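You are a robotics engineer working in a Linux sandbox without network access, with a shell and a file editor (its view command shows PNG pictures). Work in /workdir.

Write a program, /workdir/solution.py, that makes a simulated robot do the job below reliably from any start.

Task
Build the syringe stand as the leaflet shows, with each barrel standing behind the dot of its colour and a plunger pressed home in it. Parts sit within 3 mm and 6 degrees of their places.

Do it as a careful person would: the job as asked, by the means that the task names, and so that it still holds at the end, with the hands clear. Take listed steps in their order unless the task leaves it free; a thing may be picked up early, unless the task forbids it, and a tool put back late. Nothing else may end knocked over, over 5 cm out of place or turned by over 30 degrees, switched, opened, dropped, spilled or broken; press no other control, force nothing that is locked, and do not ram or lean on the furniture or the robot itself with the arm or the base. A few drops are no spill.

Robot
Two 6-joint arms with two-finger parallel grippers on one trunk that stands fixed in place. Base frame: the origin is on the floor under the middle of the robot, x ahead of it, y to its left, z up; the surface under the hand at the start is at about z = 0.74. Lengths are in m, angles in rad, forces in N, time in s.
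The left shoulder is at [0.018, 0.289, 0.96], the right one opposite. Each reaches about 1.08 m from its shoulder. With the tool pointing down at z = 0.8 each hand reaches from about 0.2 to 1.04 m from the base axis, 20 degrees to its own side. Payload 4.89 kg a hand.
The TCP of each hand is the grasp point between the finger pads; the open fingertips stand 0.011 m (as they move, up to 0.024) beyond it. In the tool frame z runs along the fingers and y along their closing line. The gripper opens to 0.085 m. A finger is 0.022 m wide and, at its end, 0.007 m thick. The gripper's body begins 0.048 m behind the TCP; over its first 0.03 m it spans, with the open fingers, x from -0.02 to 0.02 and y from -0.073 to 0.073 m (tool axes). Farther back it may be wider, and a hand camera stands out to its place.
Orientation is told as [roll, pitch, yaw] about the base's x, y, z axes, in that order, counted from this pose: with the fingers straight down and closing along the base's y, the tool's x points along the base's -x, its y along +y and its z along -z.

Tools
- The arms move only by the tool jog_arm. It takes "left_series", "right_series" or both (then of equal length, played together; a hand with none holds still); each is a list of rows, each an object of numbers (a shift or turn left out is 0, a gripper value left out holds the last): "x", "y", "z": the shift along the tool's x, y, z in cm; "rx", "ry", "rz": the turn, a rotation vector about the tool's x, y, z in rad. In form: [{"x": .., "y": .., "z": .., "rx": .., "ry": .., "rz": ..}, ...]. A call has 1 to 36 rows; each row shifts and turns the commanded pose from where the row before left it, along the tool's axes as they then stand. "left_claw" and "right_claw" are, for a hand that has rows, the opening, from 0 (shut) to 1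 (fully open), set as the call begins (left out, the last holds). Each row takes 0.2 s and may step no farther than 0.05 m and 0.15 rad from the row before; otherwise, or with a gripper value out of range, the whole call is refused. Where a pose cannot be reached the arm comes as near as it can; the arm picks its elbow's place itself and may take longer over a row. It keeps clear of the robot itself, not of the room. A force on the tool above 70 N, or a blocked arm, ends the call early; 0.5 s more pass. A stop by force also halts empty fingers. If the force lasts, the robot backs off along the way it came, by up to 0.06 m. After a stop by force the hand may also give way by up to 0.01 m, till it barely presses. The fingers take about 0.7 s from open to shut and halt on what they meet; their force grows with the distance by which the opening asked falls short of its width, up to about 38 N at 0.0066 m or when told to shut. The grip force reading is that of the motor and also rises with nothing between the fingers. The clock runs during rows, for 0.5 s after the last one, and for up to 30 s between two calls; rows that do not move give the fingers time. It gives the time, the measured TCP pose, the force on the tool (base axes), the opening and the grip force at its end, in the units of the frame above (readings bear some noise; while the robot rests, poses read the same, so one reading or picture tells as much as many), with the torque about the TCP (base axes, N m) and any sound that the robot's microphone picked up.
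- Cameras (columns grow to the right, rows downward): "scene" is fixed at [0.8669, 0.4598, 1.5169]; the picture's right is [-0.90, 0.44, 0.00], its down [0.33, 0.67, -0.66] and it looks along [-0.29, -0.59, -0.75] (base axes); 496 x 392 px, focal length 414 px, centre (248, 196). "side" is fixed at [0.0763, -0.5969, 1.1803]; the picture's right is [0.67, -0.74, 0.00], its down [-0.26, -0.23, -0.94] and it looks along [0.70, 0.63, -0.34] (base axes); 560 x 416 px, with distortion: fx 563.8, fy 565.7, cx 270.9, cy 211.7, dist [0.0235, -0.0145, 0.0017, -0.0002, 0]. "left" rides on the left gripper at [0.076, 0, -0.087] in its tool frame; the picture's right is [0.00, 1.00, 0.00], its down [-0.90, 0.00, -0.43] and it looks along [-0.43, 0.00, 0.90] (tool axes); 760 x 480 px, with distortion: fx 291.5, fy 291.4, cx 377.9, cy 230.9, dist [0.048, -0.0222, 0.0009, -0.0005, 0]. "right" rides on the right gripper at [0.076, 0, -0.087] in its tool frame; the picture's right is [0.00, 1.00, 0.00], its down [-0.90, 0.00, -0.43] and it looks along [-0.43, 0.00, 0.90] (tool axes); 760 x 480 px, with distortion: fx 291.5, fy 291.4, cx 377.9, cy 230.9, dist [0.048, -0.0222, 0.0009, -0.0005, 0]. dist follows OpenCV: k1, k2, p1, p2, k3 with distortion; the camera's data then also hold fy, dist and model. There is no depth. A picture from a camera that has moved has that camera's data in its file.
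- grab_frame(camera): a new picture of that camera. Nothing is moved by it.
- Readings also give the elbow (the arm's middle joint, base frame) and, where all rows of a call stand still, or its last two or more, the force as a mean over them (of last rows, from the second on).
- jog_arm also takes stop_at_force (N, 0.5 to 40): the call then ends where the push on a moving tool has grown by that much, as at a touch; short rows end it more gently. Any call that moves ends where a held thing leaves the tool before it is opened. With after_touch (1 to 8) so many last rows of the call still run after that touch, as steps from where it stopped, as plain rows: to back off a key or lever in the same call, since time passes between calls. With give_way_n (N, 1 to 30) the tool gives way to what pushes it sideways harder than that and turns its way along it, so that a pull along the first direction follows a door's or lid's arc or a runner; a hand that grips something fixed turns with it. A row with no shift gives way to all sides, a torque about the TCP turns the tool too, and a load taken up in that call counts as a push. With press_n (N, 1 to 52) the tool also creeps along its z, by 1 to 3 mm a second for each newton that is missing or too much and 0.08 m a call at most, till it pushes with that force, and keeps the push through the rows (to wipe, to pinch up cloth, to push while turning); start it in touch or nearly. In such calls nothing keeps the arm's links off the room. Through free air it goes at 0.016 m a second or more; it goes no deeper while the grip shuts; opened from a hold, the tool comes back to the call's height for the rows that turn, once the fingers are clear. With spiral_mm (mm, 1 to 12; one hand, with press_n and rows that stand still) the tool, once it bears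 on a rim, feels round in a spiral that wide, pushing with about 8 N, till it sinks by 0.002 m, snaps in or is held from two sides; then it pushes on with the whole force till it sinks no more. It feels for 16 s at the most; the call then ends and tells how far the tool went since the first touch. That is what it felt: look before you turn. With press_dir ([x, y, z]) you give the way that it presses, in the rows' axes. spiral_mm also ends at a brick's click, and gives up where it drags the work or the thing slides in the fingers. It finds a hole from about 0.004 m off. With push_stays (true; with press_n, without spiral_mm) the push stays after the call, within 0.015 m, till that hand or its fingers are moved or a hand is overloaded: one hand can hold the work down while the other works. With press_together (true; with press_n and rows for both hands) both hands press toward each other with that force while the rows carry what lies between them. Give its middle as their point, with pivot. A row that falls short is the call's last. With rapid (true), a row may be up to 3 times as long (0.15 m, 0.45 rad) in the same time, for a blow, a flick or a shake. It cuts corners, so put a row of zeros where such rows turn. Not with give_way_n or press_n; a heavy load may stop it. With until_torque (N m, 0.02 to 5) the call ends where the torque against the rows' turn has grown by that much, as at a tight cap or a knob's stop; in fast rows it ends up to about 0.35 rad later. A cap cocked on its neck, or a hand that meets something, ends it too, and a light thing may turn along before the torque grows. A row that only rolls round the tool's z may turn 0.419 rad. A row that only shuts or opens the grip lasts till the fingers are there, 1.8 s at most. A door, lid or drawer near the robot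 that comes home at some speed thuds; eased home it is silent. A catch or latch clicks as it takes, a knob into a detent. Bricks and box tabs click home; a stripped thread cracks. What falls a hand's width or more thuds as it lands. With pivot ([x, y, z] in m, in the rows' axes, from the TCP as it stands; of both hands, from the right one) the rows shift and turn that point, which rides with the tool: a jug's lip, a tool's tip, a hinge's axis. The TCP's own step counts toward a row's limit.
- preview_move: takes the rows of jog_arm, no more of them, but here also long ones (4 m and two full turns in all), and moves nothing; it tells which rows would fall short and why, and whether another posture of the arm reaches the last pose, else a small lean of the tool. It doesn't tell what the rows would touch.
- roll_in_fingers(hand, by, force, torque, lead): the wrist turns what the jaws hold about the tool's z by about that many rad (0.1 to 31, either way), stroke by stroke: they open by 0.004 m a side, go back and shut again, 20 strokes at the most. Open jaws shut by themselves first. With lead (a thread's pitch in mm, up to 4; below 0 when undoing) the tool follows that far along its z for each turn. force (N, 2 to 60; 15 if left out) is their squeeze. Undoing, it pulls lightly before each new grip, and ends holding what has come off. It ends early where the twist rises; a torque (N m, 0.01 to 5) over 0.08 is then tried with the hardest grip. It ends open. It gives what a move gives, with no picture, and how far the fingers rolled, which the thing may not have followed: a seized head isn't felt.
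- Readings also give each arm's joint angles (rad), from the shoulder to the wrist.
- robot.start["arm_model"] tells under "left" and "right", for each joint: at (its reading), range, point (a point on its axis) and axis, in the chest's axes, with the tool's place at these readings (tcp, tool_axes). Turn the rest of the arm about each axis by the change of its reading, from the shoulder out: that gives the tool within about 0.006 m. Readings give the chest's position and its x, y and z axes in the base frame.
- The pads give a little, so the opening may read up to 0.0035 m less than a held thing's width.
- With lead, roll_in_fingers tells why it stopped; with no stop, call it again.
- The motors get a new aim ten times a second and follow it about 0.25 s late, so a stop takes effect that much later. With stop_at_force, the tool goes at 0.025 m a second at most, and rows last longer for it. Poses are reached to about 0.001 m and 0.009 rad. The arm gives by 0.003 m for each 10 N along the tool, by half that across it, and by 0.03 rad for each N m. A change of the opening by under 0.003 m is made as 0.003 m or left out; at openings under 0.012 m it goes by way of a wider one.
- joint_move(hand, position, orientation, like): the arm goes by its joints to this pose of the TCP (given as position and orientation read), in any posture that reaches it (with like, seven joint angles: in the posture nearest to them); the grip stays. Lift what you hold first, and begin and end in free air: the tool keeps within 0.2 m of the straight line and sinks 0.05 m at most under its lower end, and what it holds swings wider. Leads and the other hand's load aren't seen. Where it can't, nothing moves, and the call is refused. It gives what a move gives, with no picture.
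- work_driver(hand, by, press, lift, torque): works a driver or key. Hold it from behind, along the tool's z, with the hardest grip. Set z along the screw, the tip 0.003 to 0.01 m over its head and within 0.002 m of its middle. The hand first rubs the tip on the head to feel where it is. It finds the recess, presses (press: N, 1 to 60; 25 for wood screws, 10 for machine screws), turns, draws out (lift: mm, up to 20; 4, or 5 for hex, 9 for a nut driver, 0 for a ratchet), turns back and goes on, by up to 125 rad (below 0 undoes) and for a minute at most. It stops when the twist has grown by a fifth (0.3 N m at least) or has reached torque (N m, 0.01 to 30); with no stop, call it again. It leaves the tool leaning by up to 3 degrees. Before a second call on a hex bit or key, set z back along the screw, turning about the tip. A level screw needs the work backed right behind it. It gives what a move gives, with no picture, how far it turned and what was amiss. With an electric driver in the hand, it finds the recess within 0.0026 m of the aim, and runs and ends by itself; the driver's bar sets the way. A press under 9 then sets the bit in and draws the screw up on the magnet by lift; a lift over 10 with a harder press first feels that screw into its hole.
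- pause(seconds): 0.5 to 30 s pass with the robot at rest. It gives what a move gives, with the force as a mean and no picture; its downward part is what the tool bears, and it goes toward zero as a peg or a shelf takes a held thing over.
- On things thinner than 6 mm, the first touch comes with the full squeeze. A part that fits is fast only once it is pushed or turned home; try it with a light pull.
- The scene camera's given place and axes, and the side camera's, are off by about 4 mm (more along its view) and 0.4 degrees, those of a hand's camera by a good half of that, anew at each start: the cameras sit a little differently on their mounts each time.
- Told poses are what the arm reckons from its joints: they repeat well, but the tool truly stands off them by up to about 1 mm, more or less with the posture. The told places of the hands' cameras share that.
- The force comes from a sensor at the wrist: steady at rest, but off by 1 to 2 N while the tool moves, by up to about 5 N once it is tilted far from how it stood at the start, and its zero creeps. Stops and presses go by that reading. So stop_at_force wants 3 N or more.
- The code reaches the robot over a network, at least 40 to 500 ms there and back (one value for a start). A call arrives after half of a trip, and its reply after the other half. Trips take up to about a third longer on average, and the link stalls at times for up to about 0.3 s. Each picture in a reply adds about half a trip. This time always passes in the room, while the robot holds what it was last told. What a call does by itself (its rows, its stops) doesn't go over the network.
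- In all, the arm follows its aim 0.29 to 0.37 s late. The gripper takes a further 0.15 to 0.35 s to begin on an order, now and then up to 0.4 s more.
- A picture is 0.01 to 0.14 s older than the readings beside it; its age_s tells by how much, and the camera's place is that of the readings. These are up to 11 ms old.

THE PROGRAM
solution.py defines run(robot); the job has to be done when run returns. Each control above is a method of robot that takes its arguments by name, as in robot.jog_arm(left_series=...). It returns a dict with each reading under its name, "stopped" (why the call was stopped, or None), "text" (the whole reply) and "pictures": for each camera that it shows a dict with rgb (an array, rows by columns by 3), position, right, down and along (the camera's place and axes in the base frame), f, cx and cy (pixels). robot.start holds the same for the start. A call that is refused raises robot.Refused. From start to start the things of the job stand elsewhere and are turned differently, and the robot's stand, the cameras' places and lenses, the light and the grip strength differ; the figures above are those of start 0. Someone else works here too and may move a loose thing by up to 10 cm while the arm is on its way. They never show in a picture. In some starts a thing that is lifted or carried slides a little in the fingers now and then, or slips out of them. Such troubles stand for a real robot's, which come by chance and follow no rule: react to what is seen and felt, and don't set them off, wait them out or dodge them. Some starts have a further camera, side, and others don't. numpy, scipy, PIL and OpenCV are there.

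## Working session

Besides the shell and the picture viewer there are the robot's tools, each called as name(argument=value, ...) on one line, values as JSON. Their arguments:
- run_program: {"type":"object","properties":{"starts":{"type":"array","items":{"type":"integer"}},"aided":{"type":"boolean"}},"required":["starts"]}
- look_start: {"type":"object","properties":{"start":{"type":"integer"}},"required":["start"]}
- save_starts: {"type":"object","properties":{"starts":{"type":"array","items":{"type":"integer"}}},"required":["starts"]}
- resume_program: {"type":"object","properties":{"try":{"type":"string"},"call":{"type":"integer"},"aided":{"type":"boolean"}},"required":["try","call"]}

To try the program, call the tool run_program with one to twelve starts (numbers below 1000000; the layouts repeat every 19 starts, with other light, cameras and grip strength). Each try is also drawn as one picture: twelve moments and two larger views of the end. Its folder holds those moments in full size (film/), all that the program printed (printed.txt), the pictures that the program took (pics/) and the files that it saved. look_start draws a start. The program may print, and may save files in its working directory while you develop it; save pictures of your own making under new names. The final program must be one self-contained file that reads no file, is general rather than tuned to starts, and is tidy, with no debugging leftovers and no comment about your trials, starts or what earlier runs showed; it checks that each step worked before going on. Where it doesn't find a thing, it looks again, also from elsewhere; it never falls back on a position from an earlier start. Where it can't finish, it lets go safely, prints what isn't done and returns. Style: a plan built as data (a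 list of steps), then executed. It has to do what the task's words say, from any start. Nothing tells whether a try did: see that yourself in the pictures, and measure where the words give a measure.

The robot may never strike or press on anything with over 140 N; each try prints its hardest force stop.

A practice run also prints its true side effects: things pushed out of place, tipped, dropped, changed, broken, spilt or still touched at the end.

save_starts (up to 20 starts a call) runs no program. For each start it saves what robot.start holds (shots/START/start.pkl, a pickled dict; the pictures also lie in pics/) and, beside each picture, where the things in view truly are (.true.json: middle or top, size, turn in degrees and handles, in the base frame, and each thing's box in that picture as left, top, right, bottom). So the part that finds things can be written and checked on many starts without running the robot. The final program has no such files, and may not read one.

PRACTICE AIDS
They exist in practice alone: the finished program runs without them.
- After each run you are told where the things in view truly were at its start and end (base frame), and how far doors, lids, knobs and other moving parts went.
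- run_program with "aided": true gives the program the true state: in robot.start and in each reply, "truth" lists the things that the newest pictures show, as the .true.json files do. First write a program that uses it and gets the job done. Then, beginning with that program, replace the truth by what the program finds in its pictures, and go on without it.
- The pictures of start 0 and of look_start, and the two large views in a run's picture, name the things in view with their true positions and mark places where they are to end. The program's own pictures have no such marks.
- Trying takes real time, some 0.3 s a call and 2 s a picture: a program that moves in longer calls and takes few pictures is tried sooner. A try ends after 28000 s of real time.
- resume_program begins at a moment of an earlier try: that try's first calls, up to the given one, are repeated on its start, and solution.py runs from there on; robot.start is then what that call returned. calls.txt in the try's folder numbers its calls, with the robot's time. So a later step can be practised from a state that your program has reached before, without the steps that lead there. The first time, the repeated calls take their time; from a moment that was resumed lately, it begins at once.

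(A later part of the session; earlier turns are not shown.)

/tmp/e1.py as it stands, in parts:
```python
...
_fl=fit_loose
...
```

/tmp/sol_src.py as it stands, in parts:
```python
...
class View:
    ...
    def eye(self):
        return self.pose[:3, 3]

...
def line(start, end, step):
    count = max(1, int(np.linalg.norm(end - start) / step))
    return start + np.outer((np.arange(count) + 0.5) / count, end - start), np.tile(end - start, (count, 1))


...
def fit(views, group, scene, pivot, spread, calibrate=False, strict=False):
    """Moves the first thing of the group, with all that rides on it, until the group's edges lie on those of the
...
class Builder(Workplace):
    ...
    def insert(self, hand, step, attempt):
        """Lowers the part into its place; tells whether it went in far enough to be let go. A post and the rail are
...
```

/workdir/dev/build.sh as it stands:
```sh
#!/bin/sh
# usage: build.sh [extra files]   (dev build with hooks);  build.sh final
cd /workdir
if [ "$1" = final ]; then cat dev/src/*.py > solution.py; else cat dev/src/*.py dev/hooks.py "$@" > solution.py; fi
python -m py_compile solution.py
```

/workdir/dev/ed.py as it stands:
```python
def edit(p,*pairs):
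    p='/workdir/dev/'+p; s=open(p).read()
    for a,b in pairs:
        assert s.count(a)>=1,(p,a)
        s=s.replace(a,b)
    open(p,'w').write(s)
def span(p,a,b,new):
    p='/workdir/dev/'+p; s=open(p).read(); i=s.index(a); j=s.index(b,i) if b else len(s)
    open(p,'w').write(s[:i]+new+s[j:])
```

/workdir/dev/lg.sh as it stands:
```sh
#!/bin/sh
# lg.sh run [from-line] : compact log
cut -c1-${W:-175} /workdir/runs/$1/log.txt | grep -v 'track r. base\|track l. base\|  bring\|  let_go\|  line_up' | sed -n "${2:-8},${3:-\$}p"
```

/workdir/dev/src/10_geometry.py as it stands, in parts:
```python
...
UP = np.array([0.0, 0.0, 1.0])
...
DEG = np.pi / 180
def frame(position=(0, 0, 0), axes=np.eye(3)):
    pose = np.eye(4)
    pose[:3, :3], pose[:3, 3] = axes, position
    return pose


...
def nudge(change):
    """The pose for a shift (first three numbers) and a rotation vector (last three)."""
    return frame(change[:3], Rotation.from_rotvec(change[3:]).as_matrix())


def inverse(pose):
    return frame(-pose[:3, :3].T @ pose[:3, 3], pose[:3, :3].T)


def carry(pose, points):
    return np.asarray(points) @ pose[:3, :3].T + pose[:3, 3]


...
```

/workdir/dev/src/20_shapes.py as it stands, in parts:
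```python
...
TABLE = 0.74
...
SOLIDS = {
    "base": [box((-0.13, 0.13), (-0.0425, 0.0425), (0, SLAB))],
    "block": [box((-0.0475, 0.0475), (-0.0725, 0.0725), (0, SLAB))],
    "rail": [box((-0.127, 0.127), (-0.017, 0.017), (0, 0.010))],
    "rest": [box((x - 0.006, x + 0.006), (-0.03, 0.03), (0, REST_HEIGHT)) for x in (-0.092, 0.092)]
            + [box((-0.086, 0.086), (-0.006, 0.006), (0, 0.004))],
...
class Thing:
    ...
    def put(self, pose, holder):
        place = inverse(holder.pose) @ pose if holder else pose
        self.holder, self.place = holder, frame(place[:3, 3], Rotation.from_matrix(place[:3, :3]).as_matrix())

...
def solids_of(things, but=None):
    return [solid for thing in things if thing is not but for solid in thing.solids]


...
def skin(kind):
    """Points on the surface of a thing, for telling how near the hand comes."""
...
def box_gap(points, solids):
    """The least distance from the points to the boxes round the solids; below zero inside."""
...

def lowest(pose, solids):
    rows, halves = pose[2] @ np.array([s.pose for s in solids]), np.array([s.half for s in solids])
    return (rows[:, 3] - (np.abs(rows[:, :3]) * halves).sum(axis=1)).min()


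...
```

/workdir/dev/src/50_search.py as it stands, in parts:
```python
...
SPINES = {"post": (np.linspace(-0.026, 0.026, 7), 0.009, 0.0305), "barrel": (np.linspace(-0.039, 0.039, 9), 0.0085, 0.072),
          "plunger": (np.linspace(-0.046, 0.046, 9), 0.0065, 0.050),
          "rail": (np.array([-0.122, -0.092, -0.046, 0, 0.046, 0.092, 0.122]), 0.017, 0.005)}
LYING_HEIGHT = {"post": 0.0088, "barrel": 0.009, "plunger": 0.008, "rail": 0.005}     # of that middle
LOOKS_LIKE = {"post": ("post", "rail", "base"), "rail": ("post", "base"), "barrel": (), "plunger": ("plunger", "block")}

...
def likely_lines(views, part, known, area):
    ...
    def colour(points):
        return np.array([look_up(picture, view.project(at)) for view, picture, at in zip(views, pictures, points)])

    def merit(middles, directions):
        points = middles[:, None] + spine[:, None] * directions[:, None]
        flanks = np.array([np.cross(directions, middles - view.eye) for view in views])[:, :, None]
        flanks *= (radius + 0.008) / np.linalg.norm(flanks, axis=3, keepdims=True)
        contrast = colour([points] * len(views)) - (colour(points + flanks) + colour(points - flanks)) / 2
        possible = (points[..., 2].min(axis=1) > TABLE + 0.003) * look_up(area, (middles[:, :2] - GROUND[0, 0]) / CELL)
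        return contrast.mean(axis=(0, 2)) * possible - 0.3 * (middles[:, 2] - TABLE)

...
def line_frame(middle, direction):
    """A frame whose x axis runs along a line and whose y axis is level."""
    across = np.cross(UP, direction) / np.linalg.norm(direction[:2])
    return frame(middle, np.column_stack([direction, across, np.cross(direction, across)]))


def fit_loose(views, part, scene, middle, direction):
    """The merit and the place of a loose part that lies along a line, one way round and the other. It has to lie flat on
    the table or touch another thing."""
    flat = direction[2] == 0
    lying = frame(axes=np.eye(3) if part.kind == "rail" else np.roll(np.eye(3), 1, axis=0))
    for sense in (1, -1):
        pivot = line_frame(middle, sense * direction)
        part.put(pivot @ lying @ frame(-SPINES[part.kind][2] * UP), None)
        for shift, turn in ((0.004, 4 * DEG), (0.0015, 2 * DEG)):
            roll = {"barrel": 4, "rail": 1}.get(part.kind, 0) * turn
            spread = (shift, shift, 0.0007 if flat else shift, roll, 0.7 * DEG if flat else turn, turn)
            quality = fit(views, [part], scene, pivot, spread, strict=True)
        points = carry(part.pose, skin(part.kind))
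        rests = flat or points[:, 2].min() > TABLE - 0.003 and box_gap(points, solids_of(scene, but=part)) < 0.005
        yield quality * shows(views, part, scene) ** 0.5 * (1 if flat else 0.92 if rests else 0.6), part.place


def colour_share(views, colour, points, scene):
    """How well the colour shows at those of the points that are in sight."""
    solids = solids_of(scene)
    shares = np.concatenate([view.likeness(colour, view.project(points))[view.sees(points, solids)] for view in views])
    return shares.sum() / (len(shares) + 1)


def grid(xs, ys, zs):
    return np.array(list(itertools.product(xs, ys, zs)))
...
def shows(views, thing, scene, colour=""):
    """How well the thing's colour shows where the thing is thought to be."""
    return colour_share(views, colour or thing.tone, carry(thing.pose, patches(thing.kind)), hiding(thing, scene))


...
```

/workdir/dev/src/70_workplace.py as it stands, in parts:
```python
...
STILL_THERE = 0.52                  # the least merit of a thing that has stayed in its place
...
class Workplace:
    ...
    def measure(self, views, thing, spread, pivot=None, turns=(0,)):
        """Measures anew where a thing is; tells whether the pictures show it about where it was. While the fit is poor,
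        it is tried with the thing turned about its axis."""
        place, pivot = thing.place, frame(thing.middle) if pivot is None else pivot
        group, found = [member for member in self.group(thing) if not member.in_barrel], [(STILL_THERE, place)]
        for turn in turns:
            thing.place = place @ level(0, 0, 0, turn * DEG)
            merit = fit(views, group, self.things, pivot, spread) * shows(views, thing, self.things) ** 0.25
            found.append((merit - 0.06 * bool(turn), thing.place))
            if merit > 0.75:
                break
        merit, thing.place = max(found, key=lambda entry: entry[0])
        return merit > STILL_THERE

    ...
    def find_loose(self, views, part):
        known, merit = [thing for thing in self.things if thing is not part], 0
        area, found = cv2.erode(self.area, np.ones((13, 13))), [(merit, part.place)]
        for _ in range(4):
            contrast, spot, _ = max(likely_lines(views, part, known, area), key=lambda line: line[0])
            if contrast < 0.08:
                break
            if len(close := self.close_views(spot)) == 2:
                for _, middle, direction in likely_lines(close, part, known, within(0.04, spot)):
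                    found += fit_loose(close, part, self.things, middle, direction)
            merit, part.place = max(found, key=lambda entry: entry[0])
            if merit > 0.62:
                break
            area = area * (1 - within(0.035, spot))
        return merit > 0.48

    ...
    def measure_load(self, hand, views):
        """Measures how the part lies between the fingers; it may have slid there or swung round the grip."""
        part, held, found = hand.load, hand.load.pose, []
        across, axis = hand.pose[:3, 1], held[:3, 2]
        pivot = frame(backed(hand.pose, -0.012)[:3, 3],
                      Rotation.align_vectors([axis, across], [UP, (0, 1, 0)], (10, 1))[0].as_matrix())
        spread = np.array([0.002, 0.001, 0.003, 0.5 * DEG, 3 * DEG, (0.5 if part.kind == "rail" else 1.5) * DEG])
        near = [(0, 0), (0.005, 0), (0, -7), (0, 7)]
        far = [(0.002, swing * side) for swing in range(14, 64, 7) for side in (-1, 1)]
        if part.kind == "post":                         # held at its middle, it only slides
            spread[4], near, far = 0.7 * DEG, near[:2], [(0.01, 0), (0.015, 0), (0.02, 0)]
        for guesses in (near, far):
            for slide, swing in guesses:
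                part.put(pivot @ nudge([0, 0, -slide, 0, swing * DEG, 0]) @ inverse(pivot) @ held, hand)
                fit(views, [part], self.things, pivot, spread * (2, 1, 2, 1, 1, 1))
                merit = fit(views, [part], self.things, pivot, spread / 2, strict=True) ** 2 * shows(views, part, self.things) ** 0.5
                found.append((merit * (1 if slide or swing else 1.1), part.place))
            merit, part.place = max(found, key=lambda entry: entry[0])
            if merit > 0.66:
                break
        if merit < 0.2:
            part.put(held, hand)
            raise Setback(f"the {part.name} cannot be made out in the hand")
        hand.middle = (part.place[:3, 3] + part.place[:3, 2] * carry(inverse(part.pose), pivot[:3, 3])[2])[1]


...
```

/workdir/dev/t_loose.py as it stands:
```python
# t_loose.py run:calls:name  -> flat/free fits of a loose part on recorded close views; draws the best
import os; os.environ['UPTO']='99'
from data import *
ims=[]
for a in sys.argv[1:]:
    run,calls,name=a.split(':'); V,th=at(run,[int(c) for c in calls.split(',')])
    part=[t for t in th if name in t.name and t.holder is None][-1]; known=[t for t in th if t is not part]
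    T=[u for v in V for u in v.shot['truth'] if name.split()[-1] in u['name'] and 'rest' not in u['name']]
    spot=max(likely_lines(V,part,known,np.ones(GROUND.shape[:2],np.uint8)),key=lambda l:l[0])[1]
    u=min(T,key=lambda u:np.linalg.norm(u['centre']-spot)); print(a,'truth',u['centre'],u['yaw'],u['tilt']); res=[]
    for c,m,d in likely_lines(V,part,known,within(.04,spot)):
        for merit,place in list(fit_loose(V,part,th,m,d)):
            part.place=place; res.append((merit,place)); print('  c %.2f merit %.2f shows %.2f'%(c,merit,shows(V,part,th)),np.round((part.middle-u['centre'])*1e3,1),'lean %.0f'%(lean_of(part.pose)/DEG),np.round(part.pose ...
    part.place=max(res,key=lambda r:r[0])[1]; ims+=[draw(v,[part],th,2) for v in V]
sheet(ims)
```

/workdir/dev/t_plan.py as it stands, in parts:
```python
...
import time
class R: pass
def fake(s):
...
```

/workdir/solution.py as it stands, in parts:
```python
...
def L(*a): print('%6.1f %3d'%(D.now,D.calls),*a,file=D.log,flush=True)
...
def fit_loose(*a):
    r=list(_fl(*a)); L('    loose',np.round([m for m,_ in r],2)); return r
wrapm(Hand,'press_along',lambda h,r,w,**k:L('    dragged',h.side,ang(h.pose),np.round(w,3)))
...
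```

```bash
cd /workdir && cat > /tmp/e4.py <<'EOF'
import sys; sys.path.insert(0,'/workdir/dev')
from ed import *
span('src/50_search.py','def fit_loose(','def colour_share(','''def fit_loose(views, part, scene, middle, direction):
    """The best merit and place of a loose part that lies about along a line. It has to lie level on the table or to
    touch another thing."""
    flat, best = direction[2] == 0, (0.0, part.place)
    lying = frame(axes=np.eye(3) if part.kind == "rail" else np.roll(np.eye(3), 1, axis=0))
    senses = (1, -1) if part.kind in ("barrel", "plunger") else (1,)
    rolls = (0, 25, -25, 55, -55, 90) if part.kind == "rail" and not flat else (0,)
    for slide, roll, sense in itertools.product((0, -0.012, 0.012), rolls, senses):
        pivot = line_frame(middle, sense * direction) @ nudge([slide, 0, 0, roll * DEG, 0, 0])
        part.put(pivot @ lying @ frame(-SPINES[part.kind][2] * UP), None)
        for shift, turn in ((0.004, 4 * DEG), (0.0015, 2 * DEG)):
            spin = {"barrel": 4, "rail": 1}.get(part.kind, 0) * turn
            spread = (shift, shift, 0.0007 if flat else shift, spin, 0.7 * DEG if flat else turn, turn)
            quality = fit(views, [part], scene, pivot, spread, strict=True)
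        points = carry(part.pose, skin(part.kind))
        low, inclined = points[:, 2].min() - TABLE, abs((part.pose @ inverse(lying))[2, 0]) > 4 * DEG
        rests = low > -0.003 and (not inclined and low < 0.012 or box_gap(points, solids_of(scene, but=part)) < 0.005)
        merit = quality * shows(views, part, scene) ** 0.25 * (1 if flat else 0.92 if rests else 0.6)
        best = max(best, (merit, part.place), key=lambda entry: entry[0])
        if best[0] > 0.82:
            break
    return best


''')
edit('src/50_search.py',('''        possible = (points''','''        ends = colour([middles[:, None] + np.outer((-1, 1), spine[-1] + BEYOND[part.kind]) * directions[:, None]] * len(views))
        possible = (points'''),
('return contrast.mean(axis=(0, 2)) * possible','return (contrast.mean(axis=(0, 2)) - 0.25 * ends.mean(axis=(0, 2))) * possible'),
('LOOKS_LIKE = {','BEYOND = {"post": 0.012, "barrel": 0.018, "plunger": 0.012, "rail": 0.013}          # from the last point to bare ground\nLOOKS_LIKE = {'))
edit('src/70_workplace.py',('found += fit_loose(close, part, self.things, middle, direction)','found.append(fit_loose(close, part, self.things, middle, direction))'),
('if merit > 0.62:','if merit > 0.66:'),('return merit > 0.48','return merit > STILL_THERE'))
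edit('hooks.py',("r=list(_fl(*a)); L('    loose',np.round([m for m,_ in r],2)); return r","r=_fl(*a); L('    loose %.2f'%r[0]); return r"))
edit('t_loose.py',('list(fit_loose(V,part,th,m,d))','[fit_loose(V,part,th,m,d)]'))
EOF
python /tmp/e4.py && cd dev && time python t_loose.py 022_start7:111,113:rail 022_start7:115,117:rail 022_start9:122,124:rail 022_start9:126,128:rail 022_start17:360,362:plunger 022_start17:459,461:plunger 022_start16:435,437:plunger 021_start4:88,90:post 022_start15:167,169:red
```

```text
022_start7:111,113:rail truth [0.581, 0.045, 0.757] -119.0 0
  c 0.72 merit 0.35 shows 0.87 [  7.3   2.5 -11.5] lean 7 [-0.11  0.06  0.99]
  c 0.77 merit 0.47 shows 0.85 [ 1.9  0.4 -1.6] lean 24 [-0.36  0.2   0.91]
022_start7:115,117:rail truth [0.581, 0.045, 0.757] -119.0 0
  c 0.73 merit 0.37 shows 0.92 [  5.5   0.1 -10.6] lean 5 [-0.08  0.05  1.  ]
  c 0.86 merit 0.52 shows 0.90 [ 2.2  0.5 -1.9] lean 23 [-0.34  0.19  0.92]
022_start9:122,124:rail truth [0.808, -0.097, 0.752] 98.0 155
  c 0.59 merit 0.25 shows 0.60 [-0.1 -1.9 -6. ] lean 3 [0.05 0.02 1.  ]
  c 0.74 merit 0.30 shows 0.54 [-0.5 -1.8 -2.3] lean 2 [-0.03 -0.01  1.  ]
022_start9:126,128:rail truth [0.808, -0.097, 0.752] 98.0 155
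  c 0.67 merit 0.26 shows 0.62 [-0.5 -0.6 -5.5] lean 4 [0.06 0.01 1.  ]
  c 0.77 merit 0.54 shows 0.50 [-0.3 -0.7 -0.4] lean 26 [0.43 0.06 0.9 ]
022_start17:360,362:plunger truth [0.671, -0.216, 0.783] 92.0 86
  c 0.33 merit 0.49 shows 0.34 [ 25.8  -7.3 -35.1] lean 90 [1.   0.01 0.  ]
  c 0.75 merit 0.66 shows 0.95 [14.1  1.8 -6.5] lean 97 [ 0.99  0.05 -0.12]
022_start17:459,461:plunger truth [0.705, -0.138, 0.855] -164.0 22
  c 0.81 merit 0.62 shows 0.97 [ 469.7 -163.4 -107.1] lean 90 [0. 1. 0.]
  c 0.81 merit 0.54 shows 0.97 [ 471.6 -157.6 -108.8] lean 89 [-0.02  1.    0.02]
022_start16:435,437:plunger truth [0.862, 0.427, 0.748] 96.0 89
  c 0.88 merit 0.92 shows 0.97 [ 0.5 -1.1  0.2] lean 90 [1.  0.1 0. ]
  c 0.90 merit 0.86 shows 0.97 [ 0.4 -1.   0.4] lean 89 [1.   0.1  0.01]
021_start4:88,90:post truth [0.74, 0.114, 0.749] 19.0 90
  c 0.76 merit 0.84 shows 0.80 [ 0.5 -0.6 -0.5] lean 90 [ 0.33 -0.95 -0.  ]
  c 0.76 merit 0.82 shows 0.80 [ 0.5 -0.9 -0.3] lean 87 [-0.34  0.94  0.06]Traceback (most recent call last):
  File "/workdir/dev/t_loose.py", line 10, in <module>
    u=min(T,key=lambda u:np.linalg.norm(u['centre']-spot)); print(a,'truth',u['centre'],u['yaw'],u['tilt']); res=[]
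ValueError: min() iterable argument is empty

real	0m43.444s
user	1m8.746s
sys	0m2.839s
```

```bash
cd /workdir && cat > /tmp/e5.py <<'EOF'
import sys; sys.path.insert(0,'/workdir/dev')
from ed import *
edit('src/50_search.py',('''        points = carry(part.pose, skin(part.kind))
        low, inclined = points[:, 2].min() - TABLE, abs((part.pose @ inverse(lying))[2, 0]) > 4 * DEG
        rests = low > -0.003 and (not inclined and low < 0.012 or box_gap(points, solids_of(scene, but=part)) < 0.005)
        merit = quality * shows(views, part, scene) ** 0.25 * (1 if flat else 0.92 if rests else 0.6)
''','''        low, inclined = lowest(part.pose, SOLIDS[part.kind]) - TABLE, abs((part.pose @ inverse(lying))[2, 0]) > 4 * DEG
        rests = low > -0.006 and (low < 0.003 and not inclined or any(touch(part, other) for other in scene if other is not part))
        merit = quality * shows(views, part, scene) ** 0.4 * (1 if flat else 0.92 if rests else 0.6)
'''),('if best[0] > 0.82:','if best[0] > 0.78:'))
edit('src/20_shapes.py',('def lowest(','''def touch(one, other):
    return min(box_gap(carry(a.pose, skin(a.kind)), b.solids) for a, b in ((one, other), (other, one))) < 0.005


def lowest('''))
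edit('src/70_workplace.py',('if merit > 0.66:\n                break\n            area','if merit > 0.62:\n                break\n            area'),('''spot))
        return merit > STILL_THERE''','''spot))
        return merit > 0.42'''))
EOF
python /tmp/e5.py && cd dev && time python t_loose.py 022_start7:111,113:rail 022_start7:115,117:rail 022_start9:122,124:rail 022_start9:126,128:rail 022_start17:360,362:plunger 021_start4:88,90:post | cut -c1-80; cd ..; dev/build.sh && python dev/t_plan.py 18 9 | cut -c1-330
```

```text
022_start7:111,113:rail truth [0.581, 0.045, 0.757] -119.0 0
  c 0.72 merit 0.34 shows 0.87 [  7.3   2.5 -11.5] lean 7 [-0.11  0.06  0.99]
  c 0.77 merit 0.63 shows 0.85 [ 1.5  1.3 -0.7] lean 1 [ 0.02 -0.01  1.  ]
022_start7:115,117:rail truth [0.581, 0.045, 0.757] -119.0 0
  c 0.73 merit 0.36 shows 0.92 [  5.5   0.1 -10.6] lean 5 [-0.08  0.05  1.  ]
  c 0.86 merit 0.65 shows 0.91 [ 1.8  0.9 -1.6] lean 2 [ 0.04 -0.02  1.  ]
022_start9:122,124:rail truth [0.808, -0.097, 0.752] 98.0 155
  c 0.59 merit 0.23 shows 0.60 [-0.1 -1.9 -6. ] lean 3 [0.05 0.02 1.  ]
  c 0.74 merit 0.27 shows 0.54 [-0.5 -1.8 -2.3] lean 2 [-0.03 -0.01  1.  ]
022_start9:126,128:rail truth [0.808, -0.097, 0.752] 98.0 155
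  c 0.67 merit 0.24 shows 0.62 [-0.5 -0.6 -5.5] lean 4 [0.06 0.01 1.  ]
  c 0.77 merit 0.49 shows 0.50 [-0.3 -0.7 -0.4] lean 26 [0.43 0.06 0.9 ]
022_start17:360,362:plunger truth [0.671, -0.216, 0.783] 92.0 86
  c 0.33 merit 0.42 shows 0.34 [ 25.8  -7.3 -35.1] lean 90 [1.   0.01 0.  ]
  c 0.75 merit 0.65 shows 0.95 [14.1  1.8 -6.5] lean 97 [ 0.99  0.05 -0.12]
021_start4:88,90:post truth [0.74, 0.114, 0.749] 19.0 90
  c 0.76 merit 0.81 shows 0.80 [ 0.5 -0.6 -0.5] lean 90 [ 0.33 -0.95 -0.  ]
  c 0.76 merit 0.80 shows 0.80 [ 0.5 -0.9 -0.3] lean 87 [-0.34  0.94  0.06]
real	0m30.444s
user	0m52.516s
sys	0m1.473s
Traceback (most recent call last):
  File "/workdir/dev/t_plan.py", line 33, in <module>
    a=tool_angles(p.pose@g)/DEG; b.fetch(h,p,g); b.bring(h,st); b.line_up(h,st); b.insert(h,st,0); a2=tool_angles(h.aim)/DEG; w=tool_angles(h.other.aim)/DEG
                                 ~~~~~~~^^^^^^^
  File "/tmp/sol_src.py", line 1666, in fetch
    self.take_hold(hand, part, grip, GRIP_WIDTH[part.kind])
    ~~~~~~~~~~~~~~^^^^^^^^^^^^^^^^^^^^^^^^^^^^^^^^^^^^^^^^^
  File "/tmp/sol_src.py", line 1649, in take_hold
    latest = views[1:] if part.stand or in_sight(views[1], part, self.things) else views
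                                        ~~~~~~~~^^^^^^^^^^^^^^^^^^^^^^^^^^^^^
  File "/tmp/sol_src.py", line 1023, in in_sight
    return view.sees(carry(thing.pose, patches(thing.kind)), solids_of(hiding(thing, scene))).mean() > 0.3
           ^^^^^^^^^
AttributeError: 'NoneType' object has no attribute 'sees'
```

```bash
cd /workdir && sed -i 's/^class R: pass/class R: pass\nS.in_sight=lambda *a:True/' dev/t_plan.py && python dev/t_plan.py 18 9 | cut -c1-330; dev/build.sh dev/drops.py
```

```text
18 31s 311 r0.0 t30 -4>9 w-99/39|l0.0 t30 -21>-21 w96/39|l0.0 t0 -76>-66 w111/47|l0.0 t50 16>-28 w103/39|r0.0 t50 41>-21 w-84/39|l0.0 t35 -21>24 w81/39|r0.0 t40 -4>24 w-84/39|sql21 t0|sqr21 t0|sql21 t0|sql21 t0|r0.0 t50 11>24 w-84/39|r0.0 t50 -4>24 w-84/43|l0.0 t50 -6>-21 w111/39|l0.0 t50 -6>-21 w111/42|sql21 t0|sqr21 t0|sql21 t
9 32s 303 r0.0 t30 4>13 w-88/39|l0.0 t30 -18>-17 w107/39|r0.0 t15 -69>88 w-133/39|l0.0 t45 42>-62 w107/39|r0.0 t45 26>80 w-95/39|l0.0 t40 12>-2 w92/39|r0.0 t40 34>-2 w-88/39|sqr21 t30|sqr21 t0|sqr21 t15|sqr21 t15|r0.0 t50 4>-2 w-88/43|r0.0 t50 4>-2 w-88/46|l0.0 t45 -3>-17 w92/39|l0.0 t50 -3>-2 w77/43|sql21 t30|sqr21 t0|sqr21 t0|
```

run_program(starts=[7,9,15,17,18,1], aided=true)

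```text
start 7: the program ran to its end; ended at 2223 s after 850 calls; force stops 0; side effects: none; picture: runs/023_start7/film.png
truly, at the start (base frame, m): syringe stand base middle [0.752, 0.032, 0.758], turned -75.0 degrees; stand post middle [0.633, 0.26, 0.797], turned -65.0 degrees; stand post middle [0.668, -0.187, 0.797], turned -112.0 degrees; stand rail middle [0.579, 0.046, 0.757], turned -120.0 degrees; syringe barrel middle [0.709, -0.23, 0.805], turned -22.0 degrees; syringe barrel middle [0.718, 0.326, 0.805], turned -65.0 degrees; syringe barrel middle [0.774, -0.202, 0.805], turned -112.0 degrees; syringe barrel middle [0.693, 0.259, 0.805], turned 25.0 degrees; syringe plunger middle [0.755, -0.248, 0.794], turned -112.0 degrees; syringe plunger middle [0.738, 0.28, 0.794], turned -65.0 degrees; syringe plunger middle [0.727, -0.184, 0.794], turned -112.0 degrees; syringe plunger middle [0.672, 0.305, 0.794], turned -65.0 degrees; drying block middle [0.681, 0.281, 0.758], turned -65.0 degrees; drying block middle [0.716, -0.206, 0.758], turned -112.0 degrees; rail rest middle [0.579, 0.046, 0.746], turned -120.0 degrees
truly, at the end (base frame, m): syringe stand base middle [0.752, 0.032, 0.758], turned -75.0 degrees; stand post middle [0.734, 0.143, 0.797], turned -58.0 degrees; stand post middle [0.79, -0.073, 0.797], turned -105.0 degrees; stand rail middle [0.761, 0.035, 0.823], turned -76.0 degrees; syringe barrel middle [0.744, 0.101, 0.805], turned -74.0 degrees; syringe barrel middle [0.756, 0.057, 0.805], turned -71.0 degrees; syringe barrel middle [0.767, 0.013, 0.805], turned 106.0 degrees; syringe barrel middle [0.779, -0.032, 0.805], turned -77.0 degrees; syringe plunger middle [0.779, -0.032, 0.83], turned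 -100.0 degrees; syringe plunger middle [0.837, -0.042, 0.748], turned -153.0 degrees; syringe plunger middle [0.767, 0.013, 0.83], turned -94.0 degrees; syringe plunger middle [0.756, 0.057, 0.83], turned -100.0 degrees; drying block middle [0.681, 0.281, 0.758], turned -66.0 degrees
forced drop lift post
forced drop lift rail
Setback while trying to build in the rail: the rail has slipped out.
forced drop carry green barrel
Setback while trying to build in the green barrel: the green barrel has slipped out.
forced drop hover plunger
Setback while trying to build in the plunger: the plunger has slipped out.
Setback while trying to build in the plunger: no grip on the plunger has room.
Setback while trying to build in the plunger: no grip on the plunger has room.
Setback while trying to build in the plunger: no grip on the plunger has room.
Setback while trying to build in the plunger: no grip on the plunger has room.
Setback while trying to build in the plunger: no grip on the plunger has room.
Setback while trying to build in the plunger: no grip on the plunger has room.
Setback while trying to build in the plunger: no grip on the plunger has room.
Not done: build in the plunger, press the plunger.
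VERDICT False po1.4 po0.9 ra0.8 ba0.6/1 ba0.6/4 ba1.0/1 ba0.7/-2 pl45.9 pl0.4 pl0.9 pl0.6

start 9: the program ran to its end; ended at 1340 s after 531 calls; force stops 0; side effects: none; picture: runs/023_start9/film.png
truly, at the start (base frame, m): syringe stand base middle [0.89, -0.096, 0.758], turned 88.0 degrees; stand post middle [0.738, 0.142, 0.797], turned -78.0 degrees; stand post middle [0.731, -0.364, 0.797], turned -56.0 degrees; stand rail middle [0.742, -0.053, 0.757], turned -69.0 degrees; syringe barrel middle [0.79, -0.355, 0.805], turned 34.0 degrees; syringe barrel middle [0.835, 0.188, 0.805], turned -78.0 degrees; syringe barrel middle [0.804, -0.286, 0.805], turned -56.0 degrees; syringe barrel middle [0.796, 0.128, 0.805], turned 12.0 degrees; syringe plunger middle [0.831, -0.327, 0.794], turned -56.0 degrees; syringe plunger middle [0.845, 0.139, 0.794], turned -78.0 degrees; syringe plunger middle [0.762, -0.313, 0.794], turned -56.0 degrees; syringe plunger middle [0.786, 0.177, 0.794], turned -78.0 degrees; drying block middle [0.774, -0.335, 0.758], turned -56.0 degrees; drying block middle [0.789, 0.152, 0.758], turned -78.0 degrees; rail rest middle [0.742, -0.053, 0.746], turned -69.0 degrees
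truly, at the end (base frame, m): syringe stand base middle [0.89, -0.096, 0.758], turned 88.0 degrees; stand post middle [0.883, 0.016, 0.797], turned -66.0 degrees; stand post middle [0.877, -0.208, 0.797], turned -47.0 degrees; stand rail middle [0.88, -0.096, 0.823], turned 88.0 degrees; syringe barrel middle [0.814, -0.538, 0.749], turned -90.0 degrees; syringe barrel middle [0.879, -0.119, 0.805], turned -95.0 degrees; syringe barrel middle [0.88, -0.073, 0.805], turned -92.0 degrees; syringe barrel middle [0.882, -0.027, 0.805], turned -91.0 degrees; syringe plunger middle [0.831, -0.327, 0.794], turned -56.0 degrees; syringe plunger middle [0.882, -0.027, 0.83], turned -73.0 degrees; syringe plunger middle [0.879, -0.119, 0.83], turned -77.0 degrees; syringe plunger middle [0.88, -0.073, 0.83], turned -52.0 degrees
forced drop hover post
Setback while trying to build in the post: the post has slipped out.
forced drop carry rail
Setback while trying to build in the rail: the rail has slipped out.
forced drop carry red barrel
Setback while trying to build in the red barrel: the red barrel has slipped out.
Setback while trying to build in the red barrel: there is no free way for the right hand.
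Setback while trying to build in the red barrel: there is no free way for the right hand.
Setback while trying to build in the red barrel: there is no free way for the right hand.
Setback while trying to build in the red barrel: there is no free way for the right hand.
Setback while trying to build in the red barrel: there is no free way for the right hand.
Setback while trying to build in the red barrel: there is no free way for the right hand.
Setback while trying to build in the red barrel: there is no free way for the right hand.
forced drop hover plunger
Setback while trying to build in the plunger: the plunger has slipped out.
Not done: build in the red barrel, square the red barrel, build in the plunger, press the plunger, square the red barrel.
VERDICT False po1.0 po1.0 ra0.3 ba45.6/-3 ba0.7/-3 ba1.0/0 ba0.7/1 pl45.6 pl0.5 pl0.9 pl0.6

start 15: the program ran to its end; ended at 1436 s after 514 calls; force stops 0; side effects: none; picture: runs/023_start15/film.png
truly, at the start (base frame, m): syringe stand base middle [0.678, 0.041, 0.758], turned -88.0 degrees; stand post middle [0.56, 0.278, 0.797], turned -66.0 degrees; stand post middle [0.576, -0.182, 0.797], turned -82.0 degrees; stand rail middle [0.509, 0.059, 0.757], turned -77.0 degrees; syringe barrel middle [0.632, -0.2, 0.805], turned 8.0 degrees; syringe barrel middle [0.645, 0.343, 0.805], turned -66.0 degrees; syringe barrel middle [0.675, -0.143, 0.805], turned -82.0 degrees; syringe barrel middle [0.619, 0.277, 0.805], turned 24.0 degrees; syringe plunger middle [0.682, -0.193, 0.794], turned -82.0 degrees; syringe plunger middle [0.665, 0.298, 0.794], turned -66.0 degrees; syringe plunger middle [0.626, -0.15, 0.794], turned -82.0 degrees; syringe plunger middle [0.599, 0.323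, 0.794], turned -66.0 degrees; drying block middle [0.627, -0.175, 0.758], turned -82.0 degrees; drying block middle [0.607, 0.299, 0.758], turned -66.0 degrees; kitchen roll middle [1.01, 0.57, 0.855], turned -90.0 degrees; syringe leaflet middle [0.934, 0.12, 0.873], turned -100.0 degrees
truly, at the end (base frame, m): syringe stand base middle [0.678, 0.041, 0.758], turned -88.0 degrees; stand post middle [0.686, 0.153, 0.797], turned -72.0 degrees; stand post middle [0.691, -0.071, 0.797], turned -103.0 degrees; stand rail middle [0.688, 0.041, 0.823], turned -89.0 degrees; syringe barrel middle [0.686, 0.11, 0.805], turned 89.0 degrees; syringe barrel middle [0.687, 0.064, 0.805], turned -90.0 degrees; syringe barrel middle [0.689, 0.018, 0.805], turned -89.0 degrees; syringe barrel middle [0.69, -0.027, 0.805], turned -88.0 degrees; syringe plunger middle [0.69, -0.027, 0.83], turned -60.0 degrees; syringe plunger middle [0.686, 0.11, 0.83], turned -73.0 degrees; syringe plunger middle [0.689, 0.018, 0.83], turned -111.0 degrees; syringe plunger middle [0.687, 0.064, 0.83], turned -117.0 degrees; drying block middle [0.607, 0.299, 0.758], turned -66.0 degrees; drying block middle [0.627, -0.175, 0.758], turned -82.0 degrees
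forced drop lift post
forced drop lift rail
Setback while trying to build in the rail: the rail has slipped out.
forced drop lift red barrel
forced drop carry plunger
Setback while trying to build in the plunger: the plunger has slipped out.
The stand is built.
VERDICT True po2.0 po1.0 ra0.3 ba0.7/-3 ba0.6/-2 ba0.7/-1 ba0.9/0 pl0.6 pl0.5 pl0.5 pl0.8

start 17: the program ran to its end; ended at 1347 s after 502 calls; force stops 0; side effects: none; picture: runs/023_start17/film.png
truly, at the start (base frame, m): syringe stand base middle [0.745, -0.131, 0.758], turned 68.0 degrees; stand post middle [0.694, 0.101, 0.797], turned -50.0 degrees; stand post middle [0.666, -0.351, 0.797], turned -104.0 degrees; stand rail middle [0.559, -0.123, 0.757], turned -101.0 degrees; syringe barrel middle [0.713, -0.388, 0.805], turned -14.0 degrees; syringe barrel middle [0.758, 0.187, 0.805], turned -50.0 degrees; syringe barrel middle [0.773, -0.352, 0.805], turned -104.0 degrees; syringe barrel middle [0.751, 0.116, 0.805], turned 40.0 degrees; syringe plunger middle [0.761, -0.4, 0.794], turned -104.0 degrees; syringe plunger middle [0.79, 0.148, 0.794], turned -50.0 degrees; syringe plunger middle [0.725, -0.34, 0.794], turned -104.0 degrees; syringe plunger middle [0.719, 0.155, 0.794], turned -50.0 degrees; drying block middle [0.717, -0.364, 0.758], turned -104.0 degrees; rail rest middle [0.559, -0.123, 0.746], turned -101.0 degrees; drying block middle [0.734, 0.134, 0.758], turned -50.0 degrees; syringe leaflet middle [0.964, -0.078, 0.873], turned -90.0 degrees
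truly, at the end (base frame, m): syringe stand base middle [0.745, -0.131, 0.758], turned 68.0 degrees; stand post middle [0.777, -0.023, 0.797], turned -54.0 degrees; stand post middle [0.693, -0.231, 0.797], turned -75.0 degrees; stand rail middle [0.735, -0.127, 0.823], turned -112.0 degrees; syringe barrel middle [0.709, -0.191, 0.805], turned 66.0 degrees; syringe barrel middle [0.726, -0.148, 0.805], turned -112.0 degrees; syringe barrel middle [0.744, -0.106, 0.805], turned -110.0 degrees; syringe barrel middle [0.761, -0.063, 0.805], turned -113.0 degrees; syringe plunger middle [0.709, -0.191, 0.83], turned -9.0 degrees; syringe plunger middle [0.761, -0.063, 0.83], turned -67.0 degrees; syringe plunger middle [0.726, -0.148, 0.83], turned -88.0 degrees; syringe plunger middle [0.744, -0.106, 0.83], turned -90.0 degrees; rail rest middle [0.558, -0.123, 0.746], turned -101.0 degrees
forced drop lift post
forced drop hover rail
Setback while trying to build in the rail: the rail has slipped out.
forced drop carry blue barrel
Setback while trying to build in the blue barrel: the blue barrel has slipped out.
forced drop carry plunger
Setback while trying to build in the plunger: the plunger has slipped out.
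The stand is built.
VERDICT True po0.8 po0.8 ra0.8 ba1.0/-2 ba1.3/0 ba0.6/2 ba0.8/-1 pl0.9 pl1.3 pl0.4 pl0.7

start 18: the program ran to its end; ended at 1427 s after 561 calls; force stops 0; side effects: none; picture: runs/023_start18/film.png
truly, at the start (base frame, m): syringe stand base middle [0.745, -0.051, 0.758], turned 114.0 degrees; stand post middle [0.618, 0.24, 0.797], turned -111.0 degrees; stand post middle [0.65, -0.326, 0.797], turned -94.0 degrees; stand rail middle [0.567, -0.083, 0.757], turned -76.0 degrees; syringe barrel middle [0.702, -0.354, 0.805], turned -4.0 degrees; syringe barrel middle [0.724, 0.227, 0.805], turned -111.0 degrees; syringe barrel middle [0.756, -0.308, 0.805], turned -94.0 degrees; syringe barrel middle [0.659, 0.198, 0.805], turned -21.0 degrees; syringe plunger middle [0.752, -0.358, 0.794], turned -94.0 degrees; syringe plunger middle [0.706, 0.18, 0.794], turned -111.0 degrees; syringe plunger middle [0.706, -0.304, 0.794], turned -94.0 degrees; syringe plunger middle [0.677, 0.245, 0.794], turned -111.0 degrees; drying block middle [0.702, -0.329, 0.758], turned -94.0 degrees; drying block middle [0.666, 0.222, 0.758], turned -111.0 degrees; rail rest middle [0.567, -0.083, 0.746], turned -76.0 degrees; syringe leaflet middle [1.011, -0.084, 0.873], turned -79.0 degrees
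truly, at the end (base frame, m): syringe stand base middle [0.745, -0.051, 0.758], turned 114.0 degrees; stand post middle [0.69, 0.048, 0.797], turned 33.0 degrees; stand post middle [0.782, -0.157, 0.797], turned -81.0 degrees; stand rail middle [0.736, -0.055, 0.823], turned -66.0 degrees; syringe barrel middle [0.764, -0.118, 0.805], turned -67.0 degrees; syringe barrel middle [0.746, -0.076, 0.805], turned 114.0 degrees; syringe barrel middle [0.726, -0.034, 0.805], turned -68.0 degrees; syringe barrel middle [0.708, 0.009, 0.805], turned 117.0 degrees; syringe plunger middle [0.764, -0.118, 0.83], turned -48.0 degrees; syringe plunger middle [0.708, 0.009, 0.83], turned 43.0 degrees; syringe plunger middle [0.746, -0.076, 0.83], turned -95.0 degrees; syringe plunger middle [0.726, -0.034, 0.83], turned -138.0 degrees; drying block middle [0.666, 0.223, 0.758], turned -111.0 degrees; drying block middle [0.702, -0.329, 0.758], turned -94.0 degrees
forced drop hover post
Setback while trying to build in the post: the post has slipped out.
forced drop hover rail
Setback while trying to build in the rail: the rail has slipped out.
forced drop hover blue barrel
Setback while trying to build in the blue barrel: the blue barrel has slipped out.
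Setback while trying to build in the blue barrel: the blue barrel is not where it was.
Setback while trying to build in the yellow barrel: the yellow barrel has slipped out.
forced drop hover plunger
Setback while trying to build in the plunger: the plunger has slipped out.
The stand is built.
VERDICT True po0.7 po0.8 ra0.2 ba0.5/-1 ba0.9/0 ba0.7/-2 ba1.2/3 pl0.3 pl0.8 pl0.6 pl1.1

start 1: the program ran to its end; ended at 495 s after 188 calls; force stops 0; side effects: none; picture: runs/023_start1/film.png
truly, at the start (base frame, m): syringe stand base middle [0.819, 0.071, 0.758], turned -73.0 degrees; stand post middle [0.683, 0.337, 0.797], turned -96.0 degrees; stand post middle [0.737, -0.172, 0.797], turned -76.0 degrees; stand rail middle [0.622, 0.051, 0.757], turned -105.0 degrees; syringe barrel middle [0.795, -0.182, 0.805], turned 14.0 degrees; syringe barrel middle [0.789, 0.351, 0.805], turned -96.0 degrees; syringe barrel middle [0.831, -0.122, 0.805], turned -76.0 degrees; syringe barrel middle [0.734, 0.306, 0.805], turned -6.0 degrees; syringe plunger middle [0.844, -0.17, 0.794], turned -76.0 degrees; syringe plunger middle [0.784, 0.301, 0.794], turned -96.0 degrees; syringe plunger middle [0.783, -0.134, 0.794], turned -76.0 degrees; syringe plunger middle [0.739, 0.356, 0.794], turned -96.0 degrees; drying block middle [0.735, 0.331, 0.758], turned -96.0 degrees; drying block middle [0.787, -0.159, 0.758], turned -76.0 degrees; rail rest middle [0.622, 0.051, 0.746], turned -105.0 degrees; syringe leaflet middle [1.019, 0.135, 0.873], turned -89.0 degrees
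truly, at the end (base frame, m): syringe stand base middle [0.819, 0.071, 0.758], turned -73.0 degrees; stand post middle [0.859, 0.534, 0.749], turned 90.0 degrees; stand post middle [0.861, -0.033, 0.797], turned -88.0 degrees; stand rail middle [0.622, 0.051, 0.757], turned -105.0 degrees; syringe barrel middle [0.795, -0.183, 0.805], turned 15.0 degrees; syringe barrel middle [0.789, 0.351, 0.805], turned -96.0 degrees; syringe barrel middle [0.831, -0.122, 0.805], turned -75.0 degrees; syringe barrel middle [0.734, 0.306, 0.805], turned -6.0 degrees; syringe plunger middle [0.844, -0.17, 0.794], turned -75.0 degrees; syringe plunger middle [0.784, 0.301, 0.794], turned -96.0 degrees; syringe plunger middle [0.783, -0.134, 0.794], turned -75.0 degrees; syringe plunger middle [0.739, 0.356, 0.794], turned -96.0 degrees
forced drop hover post
Setback while trying to build in the post: the post has slipped out.
Setback while trying to build in the post: there is no free way for the left hand.
Setback while trying to build in the post: there is no free way for the left hand.
Setback while trying to build in the post: there is no free way for the left hand.
Setback while trying to build in the post: there is no free way for the left hand.
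Setback while trying to build in the post: there is no free way for the left hand.
Setback while trying to build in the post: there is no free way for the left hand.
Setback while trying to build in the post: there is no free way for the left hand.
Not done: build in the post, build in the rail, build in the red barrel, build in the blue barrel, build in the green barrel, build in the yellow barrel, inspect the base, square the red barrel, square the blue barrel, square the green barrel, square the yellow barrel, build in the plunger, build in the plunger, build in the plunger, build in the plunger, press the plunger, press the plunger, press the plunger, press the plunger, inspect the base, square the red barrel, square the blue barrel, square the green barrel, square the yellow barrel.
VERDICT False po223.7 po0.4 ra218.1 ba182.0/67 ba218.1/-2 ba174.0/-2 ba131.1/-2 pl166.9 pl211.7 pl196.5 pl160.6
```

```bash
cd /workdir && f() { dev/lg.sh $1 | grep -v 'take_stock\|  recover\|watch \|lines\|track lrlr [bl][lea][oas]\|    load\|loose'; }; f 023_start1 | grep -A14 'DROP' | cut -c1-150; echo;  f 023_start9 | grep -A22 'DROP.*barrel' | cut -c1-150; echo; f 023_start7 | grep -A16 'DROP.*plunger' | cut -c1-150
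```

```text
 197.6  72   DROP hover post [0.795 0.18  0.931]
 199.4  73       *  thud [-1.5, -0.6, -1.6] [0.7896, 0.1818, 0.945]
 202.1  75 !!!! travel the post has slipped out fits [0.51 0.57 0.67]
 239.1  90   sought post err   0.1  -0.5  -0.5 rel   1.0   1.0  -0.2 lean 90.1/90 [0.887 0.147 0.748] [0.94 0.93 0.96 0.94 0.93 0.95]
 239.1  90 == build in the post -0.112
 239.1  90   fetch left 0.869 0.152 0.767 r-0 t-0 h-14 ahead 18.0
 246.2  93     track l post q 0.91 c 0.94 err   0.7  -1.0  -0.5 rel   1.6   0.6  -0.1 lean 89.9/90  
 254.2  96     track l post q 0.94 c 0.90 err   0.3  -0.8  -0.5 rel   1.2   0.7  -0.2 lean 89.9/90  
 259.6  98   fetched op 0.0177
 261.3  99   lay_down
 277.5 102       * 9 (left hand): F  [0.1, -0.3, 1.2] [0.8404, 0.5407, 0.7659]
 302.9 113   sought post err  -0.4  -0.3  -0.2 lean 89.8/90 [0.859 0.534 0.749] [0.91 0.91 0.96 0.91 0.91 0.96]
 302.9 113   fetch left 0.844 0.534 0.767 r-0 t-30 h-180 ahead 21.5
 302.9 113 !!!! travel there is no free way for the left hand fits [0.91 0.91 0.96]
 328.6 123 == build in the post -0.112

 438.7 164   DROP carry red barrel [ 0.832 -0.302  0.962]
 440.4 165       *  thud [0.9, -1.5, -0.3] [0.8259, -0.3098, 0.9968]
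 444.6 167 !!!! travel the red barrel has slipped out fits [0.88 0.99 0.89]
 480.1 182   sought red barrel err  -0.0  -1.0   0.7 rel   0.3   0.0   0.7 dyaw -0.2 lean 89.3/89 [ 0.784 -0.245  0.75 ] [0.89 0.92 0.95 0.91 0.91 0.9
 480.1 182 == build in the red barrel -0.069
 480.1 182   fetch right 0.751 -0.258 0.770 r-20 t-1 h34 ahead 21.0
 488.8 185     track r red barrel q 0.93 c 0.94 err  -0.2  -1.1   0.8 rel   0.2   0.0   0.8 dyaw -0.3 lean 89.3/89  
 496.8 188     track r red barrel q 0.80 c 0.93 err   0.4  -0.8   1.2 rel   0.8   0.3   1.2 dyaw -0.4 lean 89.3/89  
 502.0 190   fetched op 0.0172
 504.0 191   lay_down
 520.4 194       * 9 (right hand): F  [-0.3, -0.1, 1.0] [0.7801, -0.5398, 0.7718]
 545.1 205   sought red barrel err   0.2  -1.3  -0.4 dyaw -0.0 lean 89.1/89 [ 0.814 -0.539  0.749] [0.96 0.97 0.9  0.97 0.97 0.9 ]
 545.1 205   fetch right 0.769 -0.539 0.768 r0 t-19 h180 ahead 20.0
 545.1 205 !!!! travel there is no free way for the right hand fits [0.97 0.97 0.9 ]
 569.8 215 == build in the blue barrel 0.069
 569.8 215   fetch left 0.788 0.121 0.843 r0 t50 h42 ahead 12.0
 586.7 219     track l block q 0.90 c 0.84 err   0.2  -0.9  -0.8 dyaw -0.1  
 592.5 222     track l block q 0.89 c 0.81 err  -0.0  -0.6  -0.5 dyaw -0.1  
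 592.5 222     track ll blue barrel q 0.94 c 0.86 err  -0.0  -0.9  -1.0 rel   0.2   0.0  -0.8 dyaw 0.8 lean 0.2/0  
 598.1 224   fetched op 0.0172
 610.3 229     track r base q 0.75 c 0.77 err   0.3  -1.3  -0.6 dyaw 0.5  
 610.3 229     track l base q 0.80 c 0.92 err   0.4  -1.6  -0.7 dyaw 0.3  
 610.3 229     track lr rail q 0.79 c 0.77 err   0.6  -1.4  -0.9 rel   0.2   0.2  -0.3 dyaw 0.3 lean 0.4/180  

1058.2 429   DROP hover plunger [0.745 0.102 0.957]
1060.0 430       *  thud [1.1, 2.2, -0.2] [0.7353, 0.1036, 0.9873]
1063.1 432 !!!! travel the plunger has slipped out fits [0.35 0.36 0.63]
1098.3 447     track ll block q 0.70 c 0.94 err   0.8   1.2  -0.6 dyaw 0.1  
1098.3 447     track ll plunger q 0.06 c 0.35 err -15.1 223.7 -38.6 rel -15.8 222.9 -38.4 lean 0.4/0  MISSING
1107.2 451     bore False
1160.2 468   sought plunger LOST [ 0.709 -0.5    0.962] [0.24 0.28 0.87 0.37 0.41 0.93]
1178.8 476     track lrlrlrlr base q 0.79 c 0.84 err   0.6   0.7  -0.1 dyaw -0.6  
1178.8 476     track lrlrlrlr block q 0.93 c 0.90 err   1.4   1.0  -0.4 dyaw 0.4  
1178.8 476     track lrlrlrlr block q 0.94 c 0.97 err   1.1   0.6  -0.8 dyaw 0.1  
1178.8 476     track lrlrlrlr leaflet q 0.57 c 0.95   
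1190.6 480     track ll block q 0.71 c 0.96 err   0.7   1.2  -0.5 dyaw 0.1  
1190.6 480     track ll plunger q 0.08 c 0.37 err -15.3 223.7 -38.4 rel -15.9 222.9 -38.4 lean 0.4/0  MISSING
1199.5 484     bore False
1271.4 503   sought plunger err 340.0 -354.5  -0.1 lean 90.2/89 [ 1.177 -0.396  0.748] [0.3  0.29 0.98 0.42 0.44 0.98]
1271.4 503 == build in the plunger -0.069
1271.4 503   drag
```

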